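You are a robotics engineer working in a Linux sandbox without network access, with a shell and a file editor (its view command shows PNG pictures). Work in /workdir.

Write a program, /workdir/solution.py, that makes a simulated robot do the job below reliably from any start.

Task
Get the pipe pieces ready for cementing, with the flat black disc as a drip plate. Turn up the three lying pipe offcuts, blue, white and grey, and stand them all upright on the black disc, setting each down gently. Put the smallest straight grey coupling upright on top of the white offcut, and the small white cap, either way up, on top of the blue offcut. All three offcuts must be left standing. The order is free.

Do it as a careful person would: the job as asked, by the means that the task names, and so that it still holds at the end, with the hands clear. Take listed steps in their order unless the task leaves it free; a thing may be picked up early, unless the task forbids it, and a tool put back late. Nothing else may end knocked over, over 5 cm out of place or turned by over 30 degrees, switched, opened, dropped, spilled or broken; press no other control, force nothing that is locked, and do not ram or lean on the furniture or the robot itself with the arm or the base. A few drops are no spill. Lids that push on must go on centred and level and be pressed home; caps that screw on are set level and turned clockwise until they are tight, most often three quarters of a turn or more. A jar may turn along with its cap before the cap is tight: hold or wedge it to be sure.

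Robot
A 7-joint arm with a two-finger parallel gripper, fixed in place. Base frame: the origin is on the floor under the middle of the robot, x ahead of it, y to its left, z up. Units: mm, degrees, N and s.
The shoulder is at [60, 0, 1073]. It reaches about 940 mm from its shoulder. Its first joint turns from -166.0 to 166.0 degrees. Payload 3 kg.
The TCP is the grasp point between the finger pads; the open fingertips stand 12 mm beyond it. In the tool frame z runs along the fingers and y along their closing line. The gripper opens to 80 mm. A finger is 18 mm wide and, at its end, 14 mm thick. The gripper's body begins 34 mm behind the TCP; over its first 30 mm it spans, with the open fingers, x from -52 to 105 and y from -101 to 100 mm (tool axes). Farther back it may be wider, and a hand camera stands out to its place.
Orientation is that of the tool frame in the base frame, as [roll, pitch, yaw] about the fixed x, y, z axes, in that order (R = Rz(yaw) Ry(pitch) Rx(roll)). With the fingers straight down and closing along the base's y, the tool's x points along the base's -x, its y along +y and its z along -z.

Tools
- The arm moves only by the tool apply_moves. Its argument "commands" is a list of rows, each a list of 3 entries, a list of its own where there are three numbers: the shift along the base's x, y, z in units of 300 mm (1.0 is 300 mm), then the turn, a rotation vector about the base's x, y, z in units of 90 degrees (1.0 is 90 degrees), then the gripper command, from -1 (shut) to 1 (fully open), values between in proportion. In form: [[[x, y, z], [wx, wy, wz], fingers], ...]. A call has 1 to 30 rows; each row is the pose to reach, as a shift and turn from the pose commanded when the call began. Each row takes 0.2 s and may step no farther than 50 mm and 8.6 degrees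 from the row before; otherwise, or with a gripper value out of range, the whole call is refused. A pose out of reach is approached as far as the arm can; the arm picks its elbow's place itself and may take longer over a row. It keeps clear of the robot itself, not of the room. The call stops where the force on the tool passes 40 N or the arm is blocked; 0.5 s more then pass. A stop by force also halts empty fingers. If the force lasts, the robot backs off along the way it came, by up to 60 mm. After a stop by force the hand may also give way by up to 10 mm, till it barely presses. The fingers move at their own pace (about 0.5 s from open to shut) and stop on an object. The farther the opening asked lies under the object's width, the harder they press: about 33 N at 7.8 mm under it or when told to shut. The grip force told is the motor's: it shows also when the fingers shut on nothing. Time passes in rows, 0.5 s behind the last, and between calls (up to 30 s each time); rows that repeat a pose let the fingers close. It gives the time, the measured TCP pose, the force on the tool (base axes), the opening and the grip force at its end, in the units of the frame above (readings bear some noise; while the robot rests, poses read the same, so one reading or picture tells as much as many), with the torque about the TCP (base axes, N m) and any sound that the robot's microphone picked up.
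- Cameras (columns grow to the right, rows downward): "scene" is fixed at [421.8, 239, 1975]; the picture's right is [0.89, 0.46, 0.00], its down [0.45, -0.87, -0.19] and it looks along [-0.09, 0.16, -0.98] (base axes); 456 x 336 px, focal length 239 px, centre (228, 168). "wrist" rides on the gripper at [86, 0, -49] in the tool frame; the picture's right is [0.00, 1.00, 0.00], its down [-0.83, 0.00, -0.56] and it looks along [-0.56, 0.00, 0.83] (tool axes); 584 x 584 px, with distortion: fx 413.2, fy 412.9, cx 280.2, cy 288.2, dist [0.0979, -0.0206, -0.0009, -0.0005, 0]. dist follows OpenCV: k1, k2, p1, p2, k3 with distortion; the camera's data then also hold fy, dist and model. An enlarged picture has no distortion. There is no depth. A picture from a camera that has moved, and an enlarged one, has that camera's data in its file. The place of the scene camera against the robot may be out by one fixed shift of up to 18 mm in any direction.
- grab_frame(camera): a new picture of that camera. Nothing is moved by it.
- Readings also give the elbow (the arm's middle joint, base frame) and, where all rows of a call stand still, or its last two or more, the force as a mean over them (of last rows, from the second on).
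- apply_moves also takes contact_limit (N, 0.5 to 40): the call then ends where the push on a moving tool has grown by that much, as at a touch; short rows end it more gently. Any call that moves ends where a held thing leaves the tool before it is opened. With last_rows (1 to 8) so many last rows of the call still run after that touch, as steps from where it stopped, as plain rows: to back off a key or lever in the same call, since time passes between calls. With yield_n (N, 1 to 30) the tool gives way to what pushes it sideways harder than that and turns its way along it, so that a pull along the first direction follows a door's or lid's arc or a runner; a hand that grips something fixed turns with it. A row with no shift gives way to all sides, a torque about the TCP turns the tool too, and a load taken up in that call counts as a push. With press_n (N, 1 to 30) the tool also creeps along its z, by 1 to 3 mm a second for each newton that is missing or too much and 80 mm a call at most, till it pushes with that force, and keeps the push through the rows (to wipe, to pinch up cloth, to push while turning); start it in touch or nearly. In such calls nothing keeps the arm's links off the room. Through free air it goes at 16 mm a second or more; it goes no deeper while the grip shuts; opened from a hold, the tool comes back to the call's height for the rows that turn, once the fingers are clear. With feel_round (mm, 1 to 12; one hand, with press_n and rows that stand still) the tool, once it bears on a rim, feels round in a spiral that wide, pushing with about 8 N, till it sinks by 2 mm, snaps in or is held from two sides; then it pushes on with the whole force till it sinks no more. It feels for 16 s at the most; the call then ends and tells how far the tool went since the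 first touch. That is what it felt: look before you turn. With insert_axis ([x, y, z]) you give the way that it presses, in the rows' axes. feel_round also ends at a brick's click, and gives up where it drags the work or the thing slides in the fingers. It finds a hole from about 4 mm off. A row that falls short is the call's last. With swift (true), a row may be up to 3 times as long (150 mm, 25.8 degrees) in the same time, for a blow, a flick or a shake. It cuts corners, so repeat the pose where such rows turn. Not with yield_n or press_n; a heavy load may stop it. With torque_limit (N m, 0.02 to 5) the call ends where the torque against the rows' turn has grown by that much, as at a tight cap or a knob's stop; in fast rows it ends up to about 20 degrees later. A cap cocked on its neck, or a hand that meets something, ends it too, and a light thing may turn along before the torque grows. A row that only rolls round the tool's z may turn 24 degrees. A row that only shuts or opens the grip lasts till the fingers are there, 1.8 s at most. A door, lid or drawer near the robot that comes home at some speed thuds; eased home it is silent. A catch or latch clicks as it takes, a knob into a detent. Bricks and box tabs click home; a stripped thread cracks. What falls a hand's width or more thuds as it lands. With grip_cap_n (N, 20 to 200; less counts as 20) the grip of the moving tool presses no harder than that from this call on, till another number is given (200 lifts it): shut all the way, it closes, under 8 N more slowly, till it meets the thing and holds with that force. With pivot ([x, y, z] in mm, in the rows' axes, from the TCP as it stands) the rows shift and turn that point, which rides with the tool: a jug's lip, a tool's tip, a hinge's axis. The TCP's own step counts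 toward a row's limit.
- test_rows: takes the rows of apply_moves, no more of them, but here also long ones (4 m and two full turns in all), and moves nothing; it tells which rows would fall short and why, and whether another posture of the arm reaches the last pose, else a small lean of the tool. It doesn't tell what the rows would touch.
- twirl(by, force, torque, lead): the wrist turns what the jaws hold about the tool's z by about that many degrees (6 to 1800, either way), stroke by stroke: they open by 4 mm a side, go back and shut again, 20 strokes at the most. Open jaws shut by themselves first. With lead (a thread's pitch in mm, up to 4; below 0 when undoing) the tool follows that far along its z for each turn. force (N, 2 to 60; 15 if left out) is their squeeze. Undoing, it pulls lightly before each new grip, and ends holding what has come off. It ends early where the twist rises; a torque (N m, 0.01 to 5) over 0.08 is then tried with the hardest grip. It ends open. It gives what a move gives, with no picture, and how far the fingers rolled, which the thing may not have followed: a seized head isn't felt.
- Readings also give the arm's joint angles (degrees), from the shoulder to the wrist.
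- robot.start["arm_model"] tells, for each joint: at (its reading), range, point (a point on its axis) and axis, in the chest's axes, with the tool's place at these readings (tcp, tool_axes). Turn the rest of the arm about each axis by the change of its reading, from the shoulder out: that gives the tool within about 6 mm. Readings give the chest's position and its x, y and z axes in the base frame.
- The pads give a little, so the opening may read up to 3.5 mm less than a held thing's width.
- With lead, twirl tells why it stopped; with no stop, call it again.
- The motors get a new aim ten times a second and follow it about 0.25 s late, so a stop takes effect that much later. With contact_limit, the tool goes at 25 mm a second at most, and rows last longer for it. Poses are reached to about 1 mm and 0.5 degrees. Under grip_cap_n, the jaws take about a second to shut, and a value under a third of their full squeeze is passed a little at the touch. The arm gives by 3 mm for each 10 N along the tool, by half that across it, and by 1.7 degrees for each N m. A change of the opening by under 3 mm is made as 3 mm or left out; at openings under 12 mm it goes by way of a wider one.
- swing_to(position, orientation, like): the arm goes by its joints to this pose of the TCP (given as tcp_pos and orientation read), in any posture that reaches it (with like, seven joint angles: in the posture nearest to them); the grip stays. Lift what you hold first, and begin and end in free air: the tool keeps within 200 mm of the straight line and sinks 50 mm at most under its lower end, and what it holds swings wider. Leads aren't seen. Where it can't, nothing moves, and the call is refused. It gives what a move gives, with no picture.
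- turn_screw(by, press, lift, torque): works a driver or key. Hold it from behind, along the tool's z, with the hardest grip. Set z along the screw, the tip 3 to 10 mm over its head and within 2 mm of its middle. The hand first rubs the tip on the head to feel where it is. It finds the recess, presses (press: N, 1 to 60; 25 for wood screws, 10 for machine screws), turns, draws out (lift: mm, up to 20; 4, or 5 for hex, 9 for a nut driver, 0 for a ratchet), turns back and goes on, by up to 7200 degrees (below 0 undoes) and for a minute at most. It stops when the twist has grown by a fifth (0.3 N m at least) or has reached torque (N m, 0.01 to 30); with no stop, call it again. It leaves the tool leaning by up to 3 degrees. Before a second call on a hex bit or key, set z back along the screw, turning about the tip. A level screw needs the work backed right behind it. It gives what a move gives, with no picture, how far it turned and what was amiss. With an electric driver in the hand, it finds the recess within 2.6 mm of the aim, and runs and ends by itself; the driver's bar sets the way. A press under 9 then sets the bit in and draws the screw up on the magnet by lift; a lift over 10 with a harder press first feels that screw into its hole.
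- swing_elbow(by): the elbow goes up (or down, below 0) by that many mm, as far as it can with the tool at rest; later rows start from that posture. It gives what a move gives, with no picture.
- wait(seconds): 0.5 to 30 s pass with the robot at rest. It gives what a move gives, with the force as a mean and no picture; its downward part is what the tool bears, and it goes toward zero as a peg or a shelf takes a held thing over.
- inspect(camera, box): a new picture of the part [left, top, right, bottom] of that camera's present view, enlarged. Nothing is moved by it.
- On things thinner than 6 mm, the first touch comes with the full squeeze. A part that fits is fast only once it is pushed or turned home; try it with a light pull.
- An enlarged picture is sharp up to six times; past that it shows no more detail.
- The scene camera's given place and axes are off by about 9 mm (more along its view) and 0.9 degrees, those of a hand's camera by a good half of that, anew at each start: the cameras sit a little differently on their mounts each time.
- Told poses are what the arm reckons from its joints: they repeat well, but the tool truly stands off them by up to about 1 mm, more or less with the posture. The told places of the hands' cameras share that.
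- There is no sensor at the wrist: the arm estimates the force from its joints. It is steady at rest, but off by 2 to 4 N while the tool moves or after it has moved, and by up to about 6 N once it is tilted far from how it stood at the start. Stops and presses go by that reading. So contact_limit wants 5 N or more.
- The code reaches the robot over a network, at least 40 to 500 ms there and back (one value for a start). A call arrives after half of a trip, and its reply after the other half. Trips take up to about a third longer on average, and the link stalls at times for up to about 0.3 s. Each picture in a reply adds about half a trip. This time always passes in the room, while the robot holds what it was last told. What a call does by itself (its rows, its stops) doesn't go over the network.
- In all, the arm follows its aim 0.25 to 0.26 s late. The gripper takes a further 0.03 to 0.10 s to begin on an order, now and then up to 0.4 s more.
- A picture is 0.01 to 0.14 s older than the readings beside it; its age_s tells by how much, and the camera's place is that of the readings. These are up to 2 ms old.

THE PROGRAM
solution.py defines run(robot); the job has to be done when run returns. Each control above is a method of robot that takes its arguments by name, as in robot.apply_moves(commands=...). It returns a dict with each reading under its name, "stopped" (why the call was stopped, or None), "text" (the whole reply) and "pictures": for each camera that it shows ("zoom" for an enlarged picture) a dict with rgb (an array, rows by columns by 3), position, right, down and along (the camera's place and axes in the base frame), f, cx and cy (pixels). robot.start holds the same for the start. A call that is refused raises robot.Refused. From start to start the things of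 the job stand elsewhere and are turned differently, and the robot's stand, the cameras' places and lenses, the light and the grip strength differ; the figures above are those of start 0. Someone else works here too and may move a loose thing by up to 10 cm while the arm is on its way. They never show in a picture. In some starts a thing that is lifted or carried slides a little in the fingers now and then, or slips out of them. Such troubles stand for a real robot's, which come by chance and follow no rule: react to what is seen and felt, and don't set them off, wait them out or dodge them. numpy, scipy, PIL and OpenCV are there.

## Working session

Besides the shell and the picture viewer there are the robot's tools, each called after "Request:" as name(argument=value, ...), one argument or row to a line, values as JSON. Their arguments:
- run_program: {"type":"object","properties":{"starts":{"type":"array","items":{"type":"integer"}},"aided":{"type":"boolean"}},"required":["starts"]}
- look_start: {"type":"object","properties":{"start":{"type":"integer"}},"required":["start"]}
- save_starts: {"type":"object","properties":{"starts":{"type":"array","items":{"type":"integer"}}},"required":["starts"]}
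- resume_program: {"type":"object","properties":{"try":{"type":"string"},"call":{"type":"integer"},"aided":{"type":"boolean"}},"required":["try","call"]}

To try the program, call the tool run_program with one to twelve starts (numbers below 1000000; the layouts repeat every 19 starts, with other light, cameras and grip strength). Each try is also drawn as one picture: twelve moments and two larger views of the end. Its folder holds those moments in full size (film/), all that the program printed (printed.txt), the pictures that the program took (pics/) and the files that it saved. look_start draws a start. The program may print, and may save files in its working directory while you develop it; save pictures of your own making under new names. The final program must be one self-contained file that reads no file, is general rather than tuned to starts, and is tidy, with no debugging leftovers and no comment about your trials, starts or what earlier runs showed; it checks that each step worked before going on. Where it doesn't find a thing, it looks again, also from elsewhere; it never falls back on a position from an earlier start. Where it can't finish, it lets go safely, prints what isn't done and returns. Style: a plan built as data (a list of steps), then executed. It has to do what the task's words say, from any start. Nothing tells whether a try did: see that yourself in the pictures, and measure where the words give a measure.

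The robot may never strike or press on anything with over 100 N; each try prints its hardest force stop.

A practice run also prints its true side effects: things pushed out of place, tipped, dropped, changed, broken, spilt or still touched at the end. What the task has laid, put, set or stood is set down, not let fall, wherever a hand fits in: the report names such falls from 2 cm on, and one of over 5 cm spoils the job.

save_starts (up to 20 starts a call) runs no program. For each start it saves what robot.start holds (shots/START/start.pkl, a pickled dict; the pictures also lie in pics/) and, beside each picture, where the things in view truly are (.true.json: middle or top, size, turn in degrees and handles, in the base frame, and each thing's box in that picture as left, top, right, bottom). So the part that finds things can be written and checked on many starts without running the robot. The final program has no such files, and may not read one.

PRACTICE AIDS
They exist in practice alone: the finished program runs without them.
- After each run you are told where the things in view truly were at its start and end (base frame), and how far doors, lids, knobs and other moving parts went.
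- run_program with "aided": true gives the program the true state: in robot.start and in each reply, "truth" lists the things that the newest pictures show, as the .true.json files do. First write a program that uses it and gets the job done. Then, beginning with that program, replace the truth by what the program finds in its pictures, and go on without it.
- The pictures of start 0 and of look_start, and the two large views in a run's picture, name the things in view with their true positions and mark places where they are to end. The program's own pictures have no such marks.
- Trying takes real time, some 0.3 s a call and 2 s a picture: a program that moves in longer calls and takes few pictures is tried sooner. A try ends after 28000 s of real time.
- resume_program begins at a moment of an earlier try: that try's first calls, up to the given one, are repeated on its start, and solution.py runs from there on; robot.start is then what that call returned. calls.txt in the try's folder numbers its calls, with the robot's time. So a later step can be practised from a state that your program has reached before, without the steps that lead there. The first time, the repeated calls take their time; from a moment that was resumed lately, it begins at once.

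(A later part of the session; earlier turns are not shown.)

```bash
cd /workdir; ls; wc -l dev/p*.py; cat dev/mk.sh; cat dev/p1_base.py dev/p2_plan.py
```

```text
__pycache__
dev
pics
runs
shots
solution.py
start0
  310 dev/p1_base.py
  305 dev/p2_plan.py
  102 dev/p3_picture.py
  292 dev/p4_vision.py
  113 dev/p5_hand.py
  185 dev/p6_scout.py
  352 dev/p7_job.py
 1659 total
#!/bin/bash
cd /workdir; cat dev/p[1-7]_*.py "$@" > solution.py; python -c "import ast;ast.parse(open('solution.py').read())"
"""Stand three pipe offcuts on the black disc, then put a coupling and a cap on two of them.

Units are mm and degrees in the robot's base frame. A hand pose is (x, y, z, azimuth, tilt, roll).
At tilt 0 the fingers point down; a positive tilt swings them toward the azimuth, which brings the
hand camera underneath. The roll is the slope of the fingers' closing line, and mostly 0.
"""
import itertools
from collections import Counter
from contextlib import contextmanager, suppress
from dataclasses import dataclass, replace
from functools import cached_property, partial

import cv2
import numpy as np
from scipy.ndimage import maximum_filter
from scipy.optimize import least_squares
from scipy.signal import fftconvolve
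from scipy.spatial.transform import Rotation


# --------------------------------------------------------------------------- the things and the plan

@dataclass(frozen=True)
class Kind:
    """A sort of tube: outer and inner radius, length, colour, and whether print marks its upper end."""
    name: str
    radius: float
    bore: float
    length: float
    colour: str
    marked: bool = False


GREY = Kind("grey offcut", 16.0, 13.5, 80.0, "grey")
WHITE = Kind("white offcut", 16.0, 13.5, 100.0, "white")
BLUE = Kind("blue offcut", 16.0, 13.5, 130.0, "blue")
CAP = Kind("white cap", 17.0, 13.0, 16.0, "white")
COUPLING = Kind("smallest coupling", 14.0, 10.0, 39.0, "grey", marked=True)
MIDDLE_COUPLING = Kind("middle coupling", 16.5, 12.5, 46.0, "grey")
LARGE_COUPLING = Kind("large coupling", 20.0, 16.0, 56.0, "grey")
DISC = Kind("black disc", 80.0, 75.5, 7.0, "white")      # known by its bright rim
KINDS = (DISC, BLUE, WHITE, GREY, CAP, LARGE_COUPLING, MIDDLE_COUPLING, COUPLING)
ELBOW_ARMS = (Kind("large elbow", 20.0, 16.0, 68.0, "grey"), Kind("middle elbow", 16.5, 12.5, 56.0, "grey"),
              Kind("small elbow", 14.0, 10.0, 48.0, "grey"))
PRINT_HEIGHT = 10.0                                      # of the coupling's size mark, over its middle
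TOP_DOWN = (CAP, COUPLING, BLUE, WHITE, GREY, DISC)      # the job's things, the uppermost first


@dataclass(frozen=True)
class Step:
    """Stand `thing` upright on `base`; `spot` is (away from the robot, leftward) from its middle."""
    thing: Kind
    base: Kind
    spot: tuple = (0.0, 0.0)


# Far before near and short before tall, so that the hand never reaches across what stands.
PLAN = [
    Step(GREY, DISC, (30.0, 0.0)),
    Step(WHITE, DISC, (-24.0, 40.0)),
    Step(BLUE, DISC, (-24.0, -40.0)),
    Step(COUPLING, WHITE),
    Step(CAP, BLUE),
]

BENCH_HEIGHT, BENCH_DEPTH = 860.0, 550.0
SHELF_FRONT, SHELF_UNDERSIDE = 420.0, 305.0              # from the bench's front edge and top
TRAY_INSIDE, TRAY_OUTSIDE = np.array([146.0, 196.0]), np.array([158.0, 208.0])
TRAY_FLOOR, TRAY_RIM = 4.0, 110.0
CAMERA_PLACE = np.array([86.0, 0.0, -49.0])              # in the tool frame
CAMERA_LOOK = np.array([-0.563, 0.0, 0.826])
FULL_OPENING = 80.0
FLAT = 0.95                                              # a lying tube's middle over its radius
UP, STILL = np.array([0.0, 0.0, 1.0]), np.zeros(3)


class Trouble(Exception):
    """A part of a step did not work; the step can be tried anew."""
    weight = 1


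class Missing(Trouble):
    """A thing does not show anywhere on the bench."""
    weight = 4


class Knock(Trouble):
    """Something was met or has fallen, so things near the hand may have been disturbed."""


class Unreachable(Trouble):
    """No clear way was found, and nothing has been moved."""


# --------------------------------------------------------------------------- geometry

def unit(v):
    return v / np.maximum(np.linalg.norm(v, axis=-1, keepdims=True), 1e-9)


def heading(angle):
    a = np.radians(angle)
    return np.stack([np.cos(a), np.sin(a), np.zeros_like(a)], -1)


def bearing(v):
    return np.degrees(np.arctan2(v[..., 1], v[..., 0]))


def nearest_turn(angle, to, period=360.0):
    return angle + period * np.round((to - angle) / period)


def apart(a, b):
    """Level distance between two points."""
    return float(np.hypot(a[0] - b[0], a[1] - b[1]))


def posed(place, azimuth, tilt, roll=0.0):
    return np.stack(np.broadcast_arrays(*np.transpose(place), azimuth, tilt, roll), -1)


def tool_axes(poses):
    """Rotation matrices of hand poses."""
    ahead, tilt, roll = heading(poses[..., 3]), np.radians(poses[..., 4:5]), np.radians(poses[..., 5:6])
    up = np.cos(roll) * UP - np.sin(roll) * np.cross(UP, ahead)
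    x = -np.cos(tilt) * ahead - np.sin(tilt) * up
    z = np.sin(tilt) * ahead - np.cos(tilt) * up
    return np.stack([x, np.cross(z, x), z], -1)


def shifted(pose, by):
    return pose + np.r_[by, STILL]


def outside_corner(a, b):
    """Signed distance from a corner, given the signed distances from its two faces."""
    return np.hypot(np.maximum(a, 0), np.maximum(b, 0)) + np.minimum(np.maximum(a, b), 0)


@dataclass(frozen=True)
class Tube:
    """A thing's middle and axis, in the base frame or, while it is held, in the tool frame.

    `way` is 1 if the axis points to the end that belongs on top, -1 if it points away from it, and
    0 if that is not known or makes no odds.
    """
    kind: Kind
    centre: np.ndarray
    axis: np.ndarray
    way: int = 0

    @property
    def upright(self):
        return abs(self.axis[2]) > 0.9

    @property
    def top(self):
        return self.centre + self.axis * self.kind.length / 2

    @property
    def foot(self):
        return self.centre - self.axis * self.kind.length / 2

    def in_tool(self, origin, axes):
        return replace(self, centre=(self.centre - origin) @ axes, axis=self.axis @ axes)

    def in_base(self, origin, axes):
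        return replace(self, centre=origin + axes @ self.centre, axis=axes @ self.axis)

    def normals(self, step):
        """Directions across the axis, `step` degrees apart."""
        side = unit(np.cross(self.axis, np.eye(3)[np.abs(self.axis).argmin()]))
        return heading(np.arange(0.0, 360, step))[:, :2] @ [side, np.cross(side, self.axis)]

    def skin(self, margin=0.0):
        """Points all over the outer wall."""
        spine = np.linspace(self.foot, self.top, int(self.kind.length / 15) + 2)
        return (spine[:, None] + (self.kind.radius + margin) * self.normals(30)).reshape(-1, 3)

    def overlaps(self, other):
        return DISC not in (self.kind, other.kind) and self.distance(other.skin(-6.0)).min() < 0

    def distance(self, points):
        offset = points - self.centre
        along = offset @ self.axis
        across = np.sqrt(np.maximum((offset ** 2).sum(-1) - along ** 2, 0))
        return outside_corner(across - self.kind.radius, np.abs(along) - self.kind.length / 2)


def standing(kind, foot):
    return Tube(kind, foot + UP * kind.length / 2, UP)


@dataclass(frozen=True)
class Bench:
    """`yaw` points from the front edge to the wall; the edge is `front` from the robot's origin."""
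    yaw: float
    front: float
    top: float = BENCH_HEIGHT
    doubt: float = 0.0

    def point(self, depth, along, height=0.0):
        depth, along = np.broadcast_arrays(depth, along)
        return ((self.front + depth)[..., None] * heading(self.yaw)
                + along[..., None] * heading(self.yaw + 90) + (self.top + height) * UP)

    def depth(self, points):
        return points @ heading(self.yaw) - self.front

    def along(self, points):
        return points @ heading(self.yaw + 90)

    def distance(self, points):
        """Distance from the wall and the shelf over the bench."""
        depth, height = self.depth(points) + self.doubt, points[..., 2] - self.top
        return np.minimum(BENCH_DEPTH - depth, outside_corner(SHELF_FRONT - depth, SHELF_UNDERSIDE - height))


@dataclass(frozen=True)
class Tray:
    """`centre` lies on the bench top; `yaw` runs along the short sides."""
    centre: np.ndarray
    yaw: float
    doubt: float = 0.0

    def beyond(self, points, half):
        offset = points - self.centre
        return outside_corner(np.abs(offset @ heading(self.yaw)) - half[0],
                              np.abs(offset @ heading(self.yaw + 90)) - half[1])

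    def holds(self, points):
        return self.beyond(points, TRAY_INSIDE) < 0

    def walls_between(self, a, b):
        """Points on each wall that has these two places on different sides."""
        for side in range(4):
            out, along = heading(self.yaw + 90 * side), heading(self.yaw + 90 * side + 90)
            inner, outer, half = TRAY_INSIDE[side % 2], TRAY_OUTSIDE[side % 2], TRAY_OUTSIDE[1 - side % 2]
            if ((a - self.centre) @ out > inner) != ((b - self.centre) @ out > inner):
                grid = itertools.product((inner, outer), np.linspace(-half, half, 15), np.linspace(0, TRAY_RIM, 4))
                yield self.centre + np.array(list(grid)) @ [out, along, UP]

    def distance(self, points):
        height, inside = points[..., 2] - self.centre[2], self.beyond(points, TRAY_INSIDE)
        walls = outside_corner(np.maximum(-inside, self.beyond(points, TRAY_OUTSIDE)), height - TRAY_RIM)
        return np.minimum(walls, outside_corner(inside, height - TRAY_FLOOR)) - self.doubt


class Room:
    """What has been seen so far."""

    def __init__(self, bench):
        self.bench = bench
        self.tray = None
        self.tubes = {}
        self.doubtful = set()           # things that may not be where `tubes` has them
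        self.elbows = []                # as two tubes each
        self.span = (0.0, 0.0)          # the stretch along the bench on which things were seen
        self.warmth = 0.0               # the bench top's colour in this light

    def ground(self, points):
        """Height of the surface that a thing at these places would rest on."""
        z = np.full(points.shape[:-1], self.bench.top)
        if self.tray is not None:
            z = z + TRAY_FLOOR * self.tray.holds(points)
        if DISC in self.tubes:
            off = np.linalg.norm((points - self.tubes[DISC].centre)[..., :2], axis=-1)
            z = z + DISC.length * (off < DISC.radius)
        return z

    def distances(self, points):
        """The points' distances from the bench top, then from each other solid thing."""
        solids = [solid for solid in (self.bench, self.tray, *self.tubes.values(), *self.elbows) if solid is not None]
        return np.array([points[..., 2] - self.bench.top] + [solid.distance(points) for solid in solids])

    def stands_on(self, kind, base):
        if kind not in self.tubes or base not in self.tubes:
            return False
        upper, lower = self.tubes[kind], self.tubes[base]
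        leeway = base.bore - kind.radius if base == DISC else 6.0
        return (upper.upright and lower.upright and abs(upper.foot[2] - lower.top[2]) < 4
                and apart(upper.foot, lower.top) < leeway)

    def landed(self, tube):
        """Where a thing that has left the fingers most likely is."""
        ground = np.r_[tube.centre[:2], self.ground(tube.centre)]
        tops = [other.top for kind, other in self.tubes.items()
                if kind != DISC and other.upright and apart(other.top, tube.foot) < 10]
        for foot in tops + [ground]:
            if tube.upright and abs(tube.foot[2] - foot[2]) < 30:
                return replace(standing(tube.kind, foot), way=tube.way)
        return Tube(tube.kind, ground + FLAT * tube.kind.radius * UP, heading(bearing(tube.axis)))

    @contextmanager
    def without(self, *kinds):
        """The room as it will be once these things are lifted."""
        kept = self.tubes
        self.tubes = {kind: tube for kind, tube in kept.items() if kind not in kinds}
        try:
            yield
        finally:
            self.tubes = kept

    def note(self, tube):
        """Take a sighting as certain; it also bears out the offcut that the thing stands on."""
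        self.tubes[tube.kind] = tube
        self.doubtful -= {tube.kind} | {base for base in self.tubes if base != DISC and self.stands_on(tube.kind, base)}


# --------------------------------------------------------------------------- the robot's own shape

def loft(layers, spacing=12.0):
    """Points on the skin of a body whose cross-sections are given as (z, x0, x1, y0, y1)."""
    def steps(a, b, size):
        return np.linspace(a, b, int(np.ceil(size / spacing)) + 1)

    layers = np.array(layers, float)
    cuts = [layers[0]]
    for a, b in zip(layers, layers[1:]):
        cuts += list(steps(a, b, abs(b[0] - a[0]))[1:])
    return np.array([(x, y, z) for i, (z, x0, x1, y0, y1) in enumerate(cuts)
                     for x in steps(x0, x1, x1 - x0) for y in steps(y0, y1, y1 - y0)
                     if i == 0 or x in (x0, x1) or y in (y0, y1)])


def balls(points, radius):
    return np.c_[points, np.full(len(points), radius)]


FINGER = balls(loft([(12, -9, 9, 0, 14), (-8, -9, 9, 0, 15), (-24, -11, 11, 12, 26),
                     (-34, -11, 11, 12, 26)], 9.0), 1.5)
PALM = np.vstack([
    balls(loft([(-34, -18, 18, -94, 94), (-46, -21, 21, -101, 100), (-94, -31, 31, -104, 102),
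                (-118, -30, 30, -104, 102)]), 4.0),
    balls(loft([(-46, -52, -31, -17, 17), (-86, -52, -31, -17, 17)]), 4.0),
    balls(loft([(-47, 94, 96, -21, 21), (-62, 75, 107, -21, 21), (-68, 78, 111, -21, 21),
                (-83, 90, 92, -21, 21)]), 8.0),
    balls(np.linspace((30, 0, -92), (80, 0, -68), 6), 9.0),
    balls(np.linspace((0, 0, -140), (0, 0, -255), 5), 58.0),
    balls(np.array([(0, -65, -135)]), 42.0),
])


def hand_shape(opening, held=None):
    """The hand, with what it holds, as balls (x, y, z, radius with a margin) in the tool frame."""
    finger = FINGER + (0, opening / 2, 0, 0)
    parts = [PALM, finger, finger * (1, -1, 1, 1)]
    if held is not None:
        parts.append(balls(held.skin(), 0.0))
    return np.vstack(parts)


class Arm:
    """The arm's kinematics, to tell beforehand what it reaches and where its wrist will be."""

    def __init__(self, start):
        model, chest = start["arm_model"], np.array(start["chest axes"])
        self.at, self.range = np.array(model["at"]), np.array(model["range"])
        self.points = np.array(model["point"]) @ chest + start["chest position"]
        self.axes = np.array(model["axis"]) @ chest
        self.tcp = np.array(model["tcp"]) @ chest + start["chest position"]
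        self.tool = (np.array(model["tool_axes"]) @ chest).T
        self.shoulder = self.points[1]

    def forward(self, joints):
        turn, shift = np.tile(np.eye(3), (len(joints), 1, 1)), np.zeros((len(joints), 3))
        points, axes = [], []
        for point, axis, angle in zip(self.points, self.axes, (joints - self.at).T):
            points.append(turn @ point + shift)
            axes.append(turn @ axis)
            turn = turn @ Rotation.from_rotvec(np.outer(angle, axis), degrees=True).as_matrix()
            shift = points[-1] - turn @ point
        return turn @ self.tcp + shift, turn @ self.tool, np.stack(points, 1), np.stack(axes, 1)

    def solve(self, poses):
        """Per pose: whether it is reached, joint angles, and points along the wrist and forearm."""
        goal = tool_axes(poses)
        facing = bearing(poses[:, :3] - 200 * goal[:, :, 2] - self.shoulder)
        joints = np.tile([0.0, 15, 0, 115, 0, 50, 0], (len(poses), 1))
        joints[:, 0], joints[:, 6] = facing, facing - poses[:, 3]
        joints[:, 5] -= poses[:, 4] * np.cos(np.radians(joints[:, 6]))
        lever, spare = 300.0, np.array([5, 5, 5, 21, 10, 4, 8])
        low, high = self.range[:, 0] + spare, self.range[:, 1] - np.minimum(spare, 14)
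        for rest in np.r_[np.full(14, 0.5), np.zeros(6)]:
            tcp, tool, points, axes = self.forward(joints)
            twist = Rotation.from_matrix(goal @ tool.transpose(0, 2, 1)).as_rotvec()
            error = np.c_[(poses[:, :3] - tcp) / lever, twist][..., None]
            jac = np.concatenate([np.cross(axes, tcp[:, None] - points) / lever, axes], 2)
            pull = -rest * np.radians(joints * (0, 0, 1, 0, 0.3, 0, 0))[..., None]
            gram = jac.transpose(0, 2, 1) @ jac + 2e-3 * np.eye(6)
            step = np.degrees(pull + jac @ np.linalg.solve(gram, error - jac.transpose(0, 2, 1) @ pull))
            joints = np.clip(joints + np.clip(step[..., 0], -25, 25), low, high)
        reached = np.linalg.norm(error[..., 0], axis=1) < 0.006
        wrist, across, forearm = points[:, 5], axes[:, 5], axes[:, 4]
        links = [wrist, wrist + 70 * across, wrist - 70 * across, wrist - 110 * forearm,
                 wrist - 220 * forearm, points[:, 3]]
        return reached, joints, np.stack(links, 1)


# --------------------------------------------------------------------------- planning of moves

LINK_RADIUS = 68.0
TRAVEL_MARGIN, HEADROOM = 14.0, 42.0                     # from things, and over the bench top


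def stretch(a, b, mm, degrees):
    """How many steps of the given size lie between two poses."""
    return max(np.linalg.norm((b - a)[:3]) / mm, np.linalg.norm((b - a)[3:]) / degrees)


def sampled(path, mm=12.0, degrees=5.0):
    legs = [np.linspace(a, b, int(stretch(a, b, mm, degrees)) + 2)[1:] for a, b in zip(path, path[1:])]
    return np.vstack([path[0]] + legs)


def ranked(cost):
    """Indices of the finite costs, the lowest first."""
    return np.argsort(cost)[:np.isfinite(cost).sum()]


class Planner:
    """Finds poses and paths that keep the hand, its load and the arm off the room."""

    def __init__(self, arm, room):
        self.arm, self.room = arm, room
        self.random = np.random.default_rng(0)

    def gaps(self, poses, shape):
        """The hand's distance from each solid thing (rows) at each pose (columns)."""
        points = poses[:, None, :3] + shape[:, :3] @ tool_axes(poses).transpose(0, 2, 1)
        return (self.room.distances(points) - shape[:, 3]).min(2)

    def gap(self, poses, shape):
        return self.gaps(poses, shape).min(0)

    def strain(self, poses):
        """How awkward each pose is for the arm; infinite where it is out of reach or in the way."""
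        reached, joints, links = self.arm.solve(poses)
        clear = self.room.distances(links).min((0, 2)) > LINK_RADIUS
        to_limit = np.minimum(joints - self.arm.range[:, 0], self.arm.range[:, 1] - joints)
        cost = (np.maximum(0, 1 - to_limit / 35) ** 2).sum(1) + (joints[:, 2] / 45) ** 2 + (joints[:, 4] / 90) ** 2
        return np.where(reached & clear, cost, np.inf)

    def rate(self, outer, inner, shape):
        """Cost of going straight between each outer and inner pose; infinite where that fails."""
        cost = self.strain(inner)
        for part in np.linspace(0, 1, 6):
            alive = np.flatnonzero(np.isfinite(cost))
            if not len(alive):
                break
            poses = inner[alive] + part * (outer - inner)[alive]
            gaps = self.gaps(poses, shape)
            cost[alive] += np.where(gaps.min(0) > 0, (np.clip(1 - gaps / 15, 0, 1) ** 2).sum(0), np.inf)
            if part == 1:
                cost[alive] = (cost[alive] + self.strain(poses)) / 2
        return cost

    def azimuths(self, point, step=15.0):
        """The hand's azimuths that the last joint may allow at this place."""
        return bearing(point - self.arm.shoulder) + np.arange(-135.0, 225.0, step)

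    def passable(self, path, shape):
        """Whether a path keeps its distance; next to its ends it may be as close as they are."""
        poses = sampled(path)
        ends = self.gaps(poses[[0, -1]], shape)
        margins = np.r_[HEADROOM, np.full(len(ends) - 1, TRAVEL_MARGIN)][:, None]
        moved = np.r_[0, np.cumsum(np.linalg.norm(np.diff(poses, axis=0) * (1, 1, 1, 2, 2, 2), axis=1))]
        allowed = [np.minimum(end[:, None], margins) - 1.0 + margins * np.maximum(way - 60, 0) / 70
                   for end, way in zip(ends.T, (moved, moved[-1] - moved))]
        need = np.minimum(margins, np.minimum(*allowed))
        for part in (slice(2, None, 4), slice(None)):
            if np.any(self.gaps(poses[part], shape) < need[:, part]):
                return False
        return bool(np.isfinite(self.strain(poses[2:-1:2])).all()) if len(poses) > 3 else True

    def routes(self, start, goal, shape):
        """Clear paths from start to goal, the low and direct ones first."""
        return (path for path in self.route_ideas(start, goal) if self.passable(path, shape))

    def route_ideas(self, start, goal):
        back = -heading(self.room.bench.yaw)
        yield [start, goal]
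        for height, retreat in sorted(itertools.product((15, 35, 60, 90, 130, 180), (0, 70, 150)),
                                      key=lambda pair: pair[0] + 0.8 * pair[1]):
            ends = []
            for pose in (start, goal):
                drawn = shifted(pose, back * np.clip(self.room.bench.depth(pose[:3]) - 150, 0, retreat))
                ends.append([pose, drawn, shifted(drawn, height * UP)])
            yield ends[0] + ends[1][::-1]
            level = max(start[2], goal[2]) + height - 15
            ends[0][2], ends[1][2] = (np.r_[end[2][:2], level, end[2][3:]] for end in ends)
            yield ends[0] + ends[1][::-1]
        for _ in range(300):
            ends = []
            for pose in (start, goal):
                away = self.random.uniform(0, 120) * unit(self.random.normal(size=3) + 1.5 * UP + back)
                ends.append(shifted(pose, away * (1, 1, away[2] > 0)))
            middle = (ends[0] + ends[1]) / 2 + self.random.normal(size=6) * (70, 70, 0, 25, 15, 0)
            middle[2] += self.random.uniform(0, 200)
            yield [start, ends[0], middle, ends[1], goal]

    def viewpoints(self, target, distance, slant, azimuth, shape, sides=(0.0,)):
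        """Poses from which the hand camera sees the target about as asked, the best first.

        `sides` tells how far to the left or right of the picture's middle the target may show.
        """
        choices = np.array(list(itertools.product(self.azimuths(target), (-62, -48, -34, -22, -10, 2, 14),
                                                  (0.8, 1.0, 1.25), sides)))
        poses = posed(STILL, choices[:, 0], choices[:, 1])
        axes = tool_axes(poses)
        look = unit(axes @ CAMERA_LOOK + choices[:, 3:] * axes[..., 1])
        poses[:, :3] = target - distance * choices[:, 2:3] * look - axes @ CAMERA_PLACE
        cost = (((np.degrees(np.arccos(-look[:, 2])) - slant) / 22) ** 2 + np.abs(poses[:, 3] - azimuth) / 60
                + 4 * np.abs(choices[:, 2] - 1))
        gaps = self.gaps(poses, shape)
        clear = (gaps[0] > HEADROOM) & (gaps.min(0) > 22)
        if not clear.any():
            return poses[clear]
        sight_lines = target - look[clear, None] * np.arange(35.0, 0.8 * distance, 6)[:, None]
        hidden = self.room.distances(sight_lines).min((0, 2)) < 8
        return poses[clear][ranked(cost[clear] + 3 * hidden + self.strain(poses[clear]))]


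# --------------------------------------------------------------------------- planning of grips

HOVER = 65.0


@dataclass(frozen=True)
class Grip:
    """`lean` is the hand's tilt once the thing is upright, `depth` the pads' distance from its top."""
    lean: float
    depth: float
    opening: float


def fingertips(tilt):
    """How far the fingers reach below the TCP at this tilt, with a little to spare."""
    return 2.5 - (FINGER[:, :3] @ tool_axes(posed(STILL, 0, tilt))[2]).min()


def grips(kind, leans):
    """The grips with these leans, first with room to spare and then in ever tighter forms."""
    for spare, part in ((14.0, 1.0), (9.0, 0.7), (8.0, 0.1)):
        for lean in leans:
            depth = min(part * min(20.0, kind.length / 3.5), kind.length - fingertips(lean))
            yield Grip(lean, depth, 2 * kind.radius + spare)


def release_opening(kind):
    return 2 * kind.radius + 13.0


def pick_poses(tube, grip, azimuths):
    """Hand poses that take the tube in this grip."""
    if tube.upright:
        tilt, ups = grip.lean, np.tile(UP, (len(azimuths), 1))
    else:
        side = 1.0 if grip.lean > 0 else -1.0
        tilt = grip.lean - 90 * side
        turns = bearing(tube.axis) + np.arange(-540.0, 541.0, 180.0)
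        azimuths = turns[(turns >= azimuths[0]) & (turns <= azimuths[-1])]
        if abs(grip.lean) <= 60:                            # to be stood up, so the right way up
            azimuths = azimuths[side * tube.way * (heading(azimuths) @ tube.axis) >= 0]
        ups = side * heading(azimuths)
    places = tube.centre + ups * (tube.kind.length / 2 - grip.depth)
    ground = tube.centre[2] - (tube.kind.length / 2 if tube.upright else tube.kind.radius * FLAT)
    places[:, 2] = np.maximum(places[:, 2], ground + fingertips(tilt))
    if tube.upright and tube.way < 0:                       # to be laid down, so short of its axis
        places -= 4.5 * np.sign(tilt) * heading(azimuths)
    return posed(places, azimuths, tilt)


def rake_poses(tube, pull, middle_azimuth, on_top):
    """Hand poses with one of the wide-open fingers behind the thing, or on its rim, to draw it toward `pull`.

    A roll lifts that finger's end of the palm, which lets it come closer to a wall.
    """
    side, tilt, roll, depth = np.array(list(itertools.product(
        (1.0, -1.0), np.arange(-40.0, 41, 10), (0.0, 8.0, 14.0, 19.0), (0.0,) if on_top else (18.0, 10.0, 5.0)))).T
    skin = tube.skin() - tube.centre
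    behind = depth * np.tan(np.radians(roll)) + (0 if on_top else (skin @ -heading(pull)).max() + 3)
    tips = tube.centre + np.outer(skin[:, 2].max() - depth, UP) - np.outer(behind, heading(pull))
    poses = posed(tips, nearest_turn(pull + 90 * side, middle_azimuth), tilt, side * roll)
    axes = tool_axes(poses)
    poses[:, :3] -= side[:, None] * FULL_OPENING / 2 * axes[..., 1] + FINGER[:, 2].max() * axes[..., 2]
    return poses


def as_held(tube, grip, origin, axes):
    """The tube in the tool frame, its axis pointing to the end that is to be on top."""
    held = tube.in_tool(origin, axes)
    up = tool_axes(posed(STILL, 0, grip.lean))[2]
    flip = 1 if held.axis @ up > 0 else -1
    return Tube(tube.kind, held.centre * (1, 0, 1), flip * unit(held.axis * (1, 0, 1)), flip * tube.way)


def place_poses(held, centres, azimuths, upright=True):
    """Hand poses that bring the held thing's middle to these places, standing or lying."""
    tilt = np.degrees(np.arctan2(-held.axis[0], -held.axis[2]))
    if not upright:
        tilt -= 90 * np.sign(tilt)
    poses = posed(centres, azimuths, tilt)
    poses[:, :3] -= tool_axes(poses) @ held.centre
    return poses


def standoff(poses):
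    """Where the hand waits before setting down, and goes afterwards: drawn back if it leans."""
    back = -45 * np.sign(poses[..., 4:5]) * heading(poses[..., 3]) + 16 * UP
    away = np.where(np.abs(poses[..., 4:5]) > 25, back, 50 * UP)
    return np.concatenate([poses[..., :3] + away, poses[..., 3:]], -1)
```

```bash
cd /workdir; cat dev/p3_picture.py dev/p4_vision.py
```

```text
# --------------------------------------------------------------------------- pictures

def sample(image, pixels):
    """Interpolated image values at an array of pixel places."""
    count = pixels[..., 0].size
    maps = np.resize(pixels.astype(np.float32), (count // 1024 + 1, 1024, 2))
    values = cv2.remap(image, maps, None, cv2.INTER_LINEAR, borderMode=cv2.BORDER_REPLICATE)
    return values.reshape(-1, *image.shape[2:])[:count].reshape(pixels.shape[:-1] + image.shape[2:])


def smooth(image, sigma):
    return cv2.GaussianBlur(image, (0, 0), sigma)


class Picture:
    """A picture with its camera; `hand` is the tool's (origin, axes, opening) if it rides on it."""

    def __init__(self, data, hand=None):
        self.data, self.hand = data, hand
        self.told_origin = np.array(data["position"]) if hand is None else hand[0] + hand[1] @ CAMERA_PLACE
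        told = np.c_[data["right"], data["down"], data["along"]]
        self.told_axes = Rotation.from_matrix(told).as_matrix()
        self.size = np.array(data["rgb"].shape[1::-1])
        self.slope_cache = {}
        self.correct(np.zeros(6))

    def correct(self, mount):
        """Apply the camera's mounting error: a shift and a turn in its own axes."""
        self.origin = self.told_origin + self.told_axes @ mount[:3]
        self.axes = self.told_axes @ Rotation.from_rotvec(mount[3:], degrees=True).as_matrix()

    def project(self, points):
        local = (points - self.origin) @ self.axes
        depth = np.maximum(local[..., 2], 1.0)
        a, b = np.clip(local[..., 0] / depth, -1.6, 1.6), np.clip(local[..., 1] / depth, -1.6, 1.6)
        k1, k2, p1, p2 = self.data.get("dist", np.zeros(5))[:4]
        r2 = a * a + b * b
        grow = 1 + (k1 + k2 * r2) * r2 + 2 * (p1 * b + p2 * a)
        return np.stack([self.data["cx"] - 0.5 + self.data["f"] * (a * grow + p2 * r2),
                         self.data["cy"] - 0.5 + self.data.get("fy", self.data["f"]) * (b * grow + p1 * r2)], -1)

    def pixel_size(self, point):
        return np.linalg.norm(point - self.origin) / self.data["f"]

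    def cover(self, mask, points):
        points = points[(points - self.origin) @ self.axes[:, 2] > 5]
        if len(points) > 2:
            cv2.fillConvexPoly(mask, cv2.convexHull(self.project(points).round().astype(np.int32)), 0)

    @cached_property
    def open_view(self):
        """1 where the room shows, 0 at the border and behind the fingers."""
        mask = np.zeros(self.size[::-1], np.float32)
        mask[3:-3, 3:-3] = 1
        if self.hand is not None:
            origin, axes, opening = self.hand
            finger = FINGER[:, :3] * 1.1 + (0, opening / 2 + 1, 0)
            for side in (1, -1):
                self.cover(mask, origin + finger * (1, side, 1) @ axes.T)
        return mask

    def view_past(self, tubes):
        """The open view without what these tubes hide."""
        mask = self.open_view.copy()
        for tube in tubes:
            self.cover(mask, tube.skin(1.0))
        return mask

    def shows(self, pixels):
        return sample(self.open_view, pixels) > 0.99

    @cached_property
    def tones(self):
        """Log brightness and warmth (red over blue), whose steps do not depend on the exposure."""
        r, g, b = np.log(self.data["rgb"].astype(np.float32) + 12).transpose(2, 0, 1)
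        return np.dstack([(r + g + b) / 3, 3 * smooth(r - b, 1.0)])

    def slopes(self, blur):
        """Change of brightness and warmth per pixel, rightward and downward."""
        if blur not in self.slope_cache:
            down, right = np.gradient(smooth(self.tones, blur), axis=(0, 1))
            self.slope_cache[blur] = np.dstack([right, down]) * (2.5 * blur)
        return self.slope_cache[blur]


def find_bench(pictures, near=None):
    """The bench by its two long edges: the floor before it is warmer, the wall behind it lighter."""
    if near is None:
        yaws, fronts, reach, top = np.arange(-120, 120, 1.5), np.arange(200, 620, 8.0), 18, BENCH_HEIGHT
    else:
        yaws, fronts, reach, top = near.yaw + np.arange(-3, 3.1, 0.2), near.front + np.arange(-40, 41, 2.0), 4, near.top
    edges = ((0.0, 1, -0.54), (BENCH_DEPTH, 0, 0.7))      # depth, tone and its step toward the wall
    votes = np.zeros((len(yaws), len(fronts)))
    for (i, yaw), picture, (depth, tone, step) in itertools.product(enumerate(yaws), pictures, edges):
        line = Bench(yaw, depth, top).point(fronts[:, None], np.arange(-700, 700, 12.0))
        before, behind = (picture.project(line + way * heading(yaw)) for way in (-reach, reach))
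        change = (sample(picture.tones, behind) - sample(picture.tones, before))[..., tone] / step
        votes[i] += (np.clip(change, 0, 1) ** 2 * picture.shows(before) * picture.shows(behind)).sum(1)
    i, j = np.unravel_index(votes.argmax(), votes.shape)
    return Bench(yaws[i], fronts[j], top)


# --------------------------------------------------------------------------- fitting models to edges

NEAR_END, FAR_END = slice(-30), slice(-30, -20)          # among the pieces of an outline


@dataclass(frozen=True)
class Fit:
    """How well edges bear a tube out (0 to 1), overall and at its weaker end, and its share in view."""
    tube: Tube
    support: float
    ends: float
    share: float

    def shows(self, share):
        """Whether so much of the outline is in view; of a wide ring, less will do."""
        return self.share * max(1.0, self.tube.kind.radius / 36) > share

    @property
    def good(self):
        """Enough for a thing that was expected here."""
        return self.support > 0.42 and self.shows(0.35) and (self.tube.upright or self.ends > 0.33)

    @property
    def clear(self):
        """Enough for a thing that might be anywhere."""
        return self.good and self.support > 0.53 and self.shows(0.6)


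def outline(kind, centres, axes, eye):
    """Pieces of the edges that tubes show to the eye: their middles, and the way along each."""
    radius, half = 0.988 * kind.radius, kind.length / 2
    along = ((eye - centres) * axes).sum(-1, keepdims=True)
    axes, along = axes * np.where(along < 0, -1, 1), np.abs(along)
    across = eye - centres - along * axes + 1e-3
    limb = np.arccos(np.minimum(radius / np.linalg.norm(across, axis=-1, keepdims=True), 1))
    count = 24 if kind.radius < 50 else 72
    circle, spread = np.linspace(-np.pi, np.pi, count, endpoint=False), np.linspace(-0.9, 0.9, 10)
    open_end, step = along > half, 2 * np.pi / count
    parts = [  # height, radius, angle from the eye's side, length round the tube and length along it
        (half, radius, circle, radius * step * (open_end | (np.abs(circle) < limb)), 0.0),
        (half, 0.988 * kind.bore, circle, kind.bore * step * open_end, 0.0),
        (-half, radius, limb * spread, radius * limb / 5, 0.0),
        (half * spread, radius, limb, 0.0, half / 5 * (limb > 0)),
        (half * spread, radius, -limb, 0.0, half / 5 * (limb > 0)),
    ]
    parts = [np.broadcast_arrays(*part, limb)[:5] for part in parts]
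    height, out, angle, round_it, along_it = np.concatenate(parts, axis=-1)[..., None]
    axes, front = axes[:, None], unit(across)[:, None]
    side, cos, sin = np.cross(axes, front), np.cos(angle), np.sin(angle)
    return (centres[:, None] + height * axes + out * (cos * front + sin * side),
            round_it * (cos * side - sin * front) + along_it * axes)


def edge_support(picture, points, ways, blur, view):
    """For each piece: how clear an edge runs along it, its weight, and whether it is in view."""
    pixels = picture.project(points)
    run = picture.project(points + 0.1 * ways) - pixels
    length = np.linalg.norm(run, axis=-1)
    right, down = (run / (length[..., None] + 1e-9)).transpose(2, 0, 1)[..., None]
    slopes = sample(picture.slopes(blur), pixels)
    crossing = np.linalg.norm(slopes[..., :2] * down - slopes[..., 2:] * right, axis=-1)
    running = np.linalg.norm(slopes[..., :2] * right + slopes[..., 2:] * down, axis=-1)
    return crossing / (crossing + 2 * running + 0.12), np.sqrt(length), sample(view, pixels)


def evidence(support, weight, seen, counted=1.0):
    """Mean support of the counted pieces; a hidden one gets as much as a chance edge would."""
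    weight = weight * counted
    return (weight * (seen * support + (1 - seen) * 0.25)).sum(1) / (weight.sum(1) + 1e-9)


def best_fit(judge, count):
    """The `count` numbers in -1..1 that judge(tries, blur) rates highest, bred from the best of many."""
    random = np.random.default_rng(0)
    tries = random.uniform(-1, 1, (150 * count ** 2, count))
    tries[::4] *= 0.25
    for blur in (3.0, 3.0, 2.0, 2.0, 1.4, 1.4, 1.0, 1.0, 1.0):
        best = tries[np.argsort(-judge(tries, blur))[:24]]
        a, b, c = best[random.integers(24, size=(3, 60 * count))]
        tries = np.clip(np.vstack([best, a + random.uniform(0.2, 1.0, (len(a), 1)) * (b - c)]), -1, 1)
    return best[:1]


def fit_tube(picture, guess, moves, view, doubt=0.0):
    """Fit a tube to the edges. Each move is a largest (shift, turn), and costs `doubt` in full."""
    moves = np.array([np.r_[shift, turn] for shift, turn in moves])

    def moved(amounts):
        change = amounts @ moves
        return guess.centre + change[:, :3], Rotation.from_rotvec(change[:, 3:], degrees=True).apply(guess.axis)

    def pieces(amounts, blur):
        return edge_support(picture, *outline(guess.kind, *moved(amounts), picture.origin), blur, view)

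    counted = pieces(np.zeros((1, len(moves))), 1.0)[2]
    best = best_fit(lambda tries, blur: evidence(*pieces(tries, blur), counted) - doubt * np.abs(tries).sum(1),
                    len(moves))
    (centre,), (axis,) = moved(best)
    (support,), (weight,), (seen,) = pieces(best, 1.0)
    share = weight * seen / (weight.sum() + 1e-9)
    ends = [support[end] @ share[end] / share[end].sum() for end in (NEAR_END, FAR_END) if share[end].sum() > 0.05]
    return Fit(replace(guess, centre=centre, axis=axis), support @ share / max(share.sum(), 1e-3),
               min(ends, default=0.0), share.sum())


def refit(picture, tube, reach, view):
    """Fit a tube that rests within `reach` of where it was."""
    moves = [(reach * heading(0.0), STILL), (reach * heading(90.0), STILL)]
    return fit_tube(picture, tube, moves + [(STILL, 8 * UP)] * (not tube.upright), view)


def has_its_colour(picture, tube, view, bench_warmth):
    """Whether the face that the tube turns to the camera has the colour of its kind."""
    if tube.kind == DISC:
        return True
    toward = unit(picture.origin - tube.top)
    if tube.upright and toward[2] > 0.5:
        points = tube.top + (tube.kind.radius + tube.kind.bore) / 2 * heading(np.arange(0.0, 360, 15))
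    else:
        points = np.linspace(tube.foot, tube.top, 12)[1:-1] + 0.9 * tube.kind.radius * toward
    pixels = picture.project(points)
    pixels = pixels[sample(view, pixels) > 0.5]
    if len(pixels) < 3:
        return False
    brightness, warmth = np.median(sample(picture.tones, pixels), axis=0) - (4.8, bench_warmth - 0.3)
    paleness = brightness + 1.5 * warmth
    return {"blue": warmth < -1.2, "white": paleness > -0.15,
            "grey": -1.2 < warmth < 0.17 and paleness < 0.2}[tube.kind.colour]


def fit_load(picture, held):
    """Fit the held thing; that it has slid or swung round the pads is believed only on clear signs."""
    origin, axes, _ = picture.hand
    tube, closing = held.in_base(origin, axes), axes[:, 1]
    across = np.cross(closing, tube.axis)
    firm = [(2 * way, STILL) for way in (tube.axis, across, closing)]
    loose = [(min(20, tube.kind.length / 2) * tube.axis, STILL), (6 * across, STILL), firm[2],
             (np.radians(20) * np.cross(closing, tube.centre - origin), 20 * closing)]
    near, far = (fit_tube(picture, tube, moves, picture.open_view, 0.02) for moves in (firm, loose))
    fit = far if far.support > near.support + 0.05 else near
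    if fit.ends < 0.3:
        anywhere = fit_tube(picture, tube, [(0.6 * tube.kind.length * tube.axis, STILL), *loose[1:]], picture.open_view, 0.02)
        fit = anywhere if anywhere.ends > 0.45 and anywhere.support > fit.support + 0.08 else fit
    return replace(fit, tube=fit.tube.in_tool(origin, axes))


def print_marks(picture, tube, view):
    """How much fine, bright print shows on the half of a coupling that its axis points to, and on the other."""
    size = 2 * int(1.0 / picture.pixel_size(tube.centre)) + 3
    marks = cv2.morphologyEx(smooth(picture.tones[..., 0], 0.8), cv2.MORPH_TOPHAT, np.ones((size, size), np.uint8))
    normals = tube.normals(8)
    middles = tube.centre + (tube.kind.radius + 0.3) * normals + PRINT_HEIGHT * np.outer((1, -1), tube.axis)[:, None]
    patch = (np.linspace(-9, 9, 25)[:, None, None] * np.cross(normals, tube.axis)[:, None, None]
             + np.linspace(-1.5, 1.5, 5)[:, None] * tube.axis)
    pixels = picture.project(middles[:, :, None, None] + patch)
    amounts = (np.clip(sample(marks, pixels) / 0.2 - 0.3, 0, 1) * sample(view, pixels)).mean((2, 3))
    return (amounts * ((unit(picture.origin - middles) * normals).sum(-1) > 0.3)).max(1)


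def solve_mount(sightings, height):
    """The camera's mounting error and a thing's middle, from (picture, middle in camera axes) pairs."""
    def errors(x):
        rows = [x[:3] / 8, x[3:6] / 0.5, (x[8:] - height) / 2]
        for picture, seen in sightings:
            picture.correct(x[:6])
            ray, off = unit(seen), (x[6:] - picture.origin) @ picture.axes - seen
            rows += [np.cross(ray, off) / 0.3, [ray @ off / (0.006 * seen[2])]]
        return np.concatenate(rows)

    picture, seen = sightings[0]
    fit = least_squares(errors, np.r_[np.zeros(6), picture.origin + picture.axes @ seen])
    return fit.x[:6], fit.x[6:], np.abs(errors(fit.x)[7:]).max()


# --------------------------------------------------------------------------- searching the bench

def edge_map(views, area, step):
    """Edges seen on a level grid, as complex numbers whose angle is twice the edge's direction."""
    total, count = 0.0, 0.0
    for picture, view in views:
        pixels = picture.project(area)
        down, across = np.gradient(smooth(sample(picture.tones, pixels), 1.0), axis=(0, 1))
        way, seen = across - 1j * down, sample(view, pixels)
        total = total + seen * (way ** 2).sum(-1) / ((np.abs(way) ** 2).sum(-1) + 0.002 * step)
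        count = count + seen
    return total / np.maximum(count, 1)


def circle_line(radius):
    points = radius * np.exp(2j * np.pi * np.arange(0, 1, 0.1 / radius))
    return points, 1j * points / radius


def polygon_line(corners):
    points = np.concatenate([np.linspace(a, b, int(abs(b - a)), endpoint=False)
                             for a, b in zip(corners, np.roll(corners, -1))])
    ways = np.roll(points, -1) - points
    return points, ways / np.abs(ways)


def box_line(half):
    return polygon_line(np.array([1, -1, -1, 1]) * half[0] + 1j * np.array([1, 1, -1, -1]) * half[1])


def match_lines(views, room, height, lines, turns, step, count):
    """The `count` best (place, direction) matches of level lines at this height over the ground."""
    bench = room.bench
    area = bench.point(np.arange(-20.0, BENCH_DEPTH, step)[:, None], np.arange(-850.0, 850, step))
    coarse = area[::8, ::8] + height * UP
    seen = np.flatnonzero(np.any([picture.shows(picture.project(coarse)) for picture, _ in views], axis=(0, 1)))
    if len(seen) < 2:
        return []
    area = area[:, 8 * seen[0]:8 * seen[-1]]
    area[..., 2] = room.ground(area) + height
    edges = edge_map(views, area, step)
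    points, ways = map(np.concatenate, zip(*lines))
    size, scores = int(np.abs(points).max() / step) + 2, []
    for turn in np.exp(1j * np.radians(turns)):
        cells = np.round(size * (1 + 1j) - points * turn / step)
        kernel = np.zeros((2 * size + 1, 2 * size + 1), np.complex64)
        np.add.at(kernel, (cells.real.astype(int), cells.imag.astype(int)), np.conj(ways * turn) ** 2 / len(ways))
        scores.append(fftconvolve(edges, kernel, mode="same").real)
    best = np.max(scores, axis=0)
    peaks = np.argwhere((best == maximum_filter(best, int(24 / step))) & (best > 0.15))
    peaks = peaks[np.argsort(-best[tuple(peaks.T)])[:count]]
    return [(area[i, j], bench.yaw + turns[np.argmax([score[i, j] for score in scores])]) for i, j in peaks]


def search(picture, kind, room, view):
    """Fits of the thing wherever the picture hints at it, standing or lying."""
    views, guesses = [(picture, view)], []
    rings = [circle_line(kind.radius), circle_line(kind.bore)]
    for top, _ in match_lines(views, room, kind.length, rings, [0.0], 1.2, 3):
        guesses.append(Tube(kind, top - UP * kind.length / 2, UP))
    if kind != DISC:
        box = [box_line((kind.length / 2, kind.radius))]
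        for centre, turn in match_lines(views, room, FLAT * kind.radius, box, np.arange(0.0, 180, 6), 2.5, 3):
            guesses.append(Tube(kind, centre, heading(turn)))
    return [refit(picture, guess, 5 if guess.upright else 10, view) for guess in guesses]


def candidates(pictures, kinds, room, hiding=()):
    """Fits of these things in the right colours and clear of the `hiding` tubes, the best first."""
    fits = []
    for picture in pictures:
        view = picture.view_past(hiding)
        fits += [fit for kind in kinds for fit in search(picture, kind, room, view)
                 if fit.good and room.bench.depth(fit.tube.centre) > 0
                 and not any(fit.tube.overlaps(tube) for tube in hiding)
                 and has_its_colour(picture, fit.tube, view, room.warmth)]
    return sorted(fits, key=lambda fit: -fit.support)


def assign(fits):
    """One tube of each kind, no two in one place."""
    found = {}
    for fit in fits:
        if fit.clear and not any(fit.tube.overlaps(tube) for tube in found.values()):
            found.setdefault(fit.tube.kind, fit.tube)
    return found


def find_elbows(pictures, room):
    """The arms of the elbows that lie in the tray."""
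    arms = []
    for kind in ELBOW_ARMS:
        side, far = kind.radius, kind.length - kind.radius
        shape = polygon_line(np.array([far - side * 1j, far + side * 1j, side + side * 1j, side + far * 1j,
                                       -side + far * 1j, -side, -0.7 * (side + side * 1j), -side * 1j]))
        known = arms + [tube for tube in room.tubes.values() if tube.upright]
        views = [(picture, picture.view_past(known)) for picture in pictures
                 if picture.shows(picture.project(room.tray.centre[None]))[0]]
        matches = match_lines(views, room, FLAT * side, [shape], np.arange(0.0, 360, 6), 2.5, 6) if views else []
        for bend, turn in [match for match in matches if room.tray.beyond(match[0], TRAY_INSIDE) < -side][:1]:
            arms += [Tube(kind, bend + (far - side) / 2 * way, way) for way in heading(turn + np.array([0.0, 90.0]))]
    return arms


def find_tray(pictures, room):
    """The tray by the two edges of its rim, or None."""
    lines = [box_line(TRAY_INSIDE), box_line(TRAY_OUTSIDE)]
    views = [(picture, picture.open_view) for picture in pictures]
    points, ways = (np.concatenate(part)[::12] for part in zip(*lines))
    for centre, yaw in match_lines(views, Room(room.bench), TRAY_RIM, lines, np.arange(0.0, 180, 2.5), 3.0, 1):
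        def judge(tries, blur):
            ahead, left = (heading(yaw + 3 * tries[:, 2] + turn)[:, None] for turn in (0, 90))
            places, runs = (part.real[:, None] * ahead + part.imag[:, None] * left for part in (points, ways))
            places = places + (centre + tries * (8, 8, 0))[:, None]
            return sum(evidence(*edge_support(picture, places, runs, 1.5 * blur, view)) for picture, view in views)

        best = best_fit(judge, 3)
        return Tray(centre + best[0] * (8, 8, 0) - TRAY_RIM * UP, yaw + 3 * best[0, 2])
```

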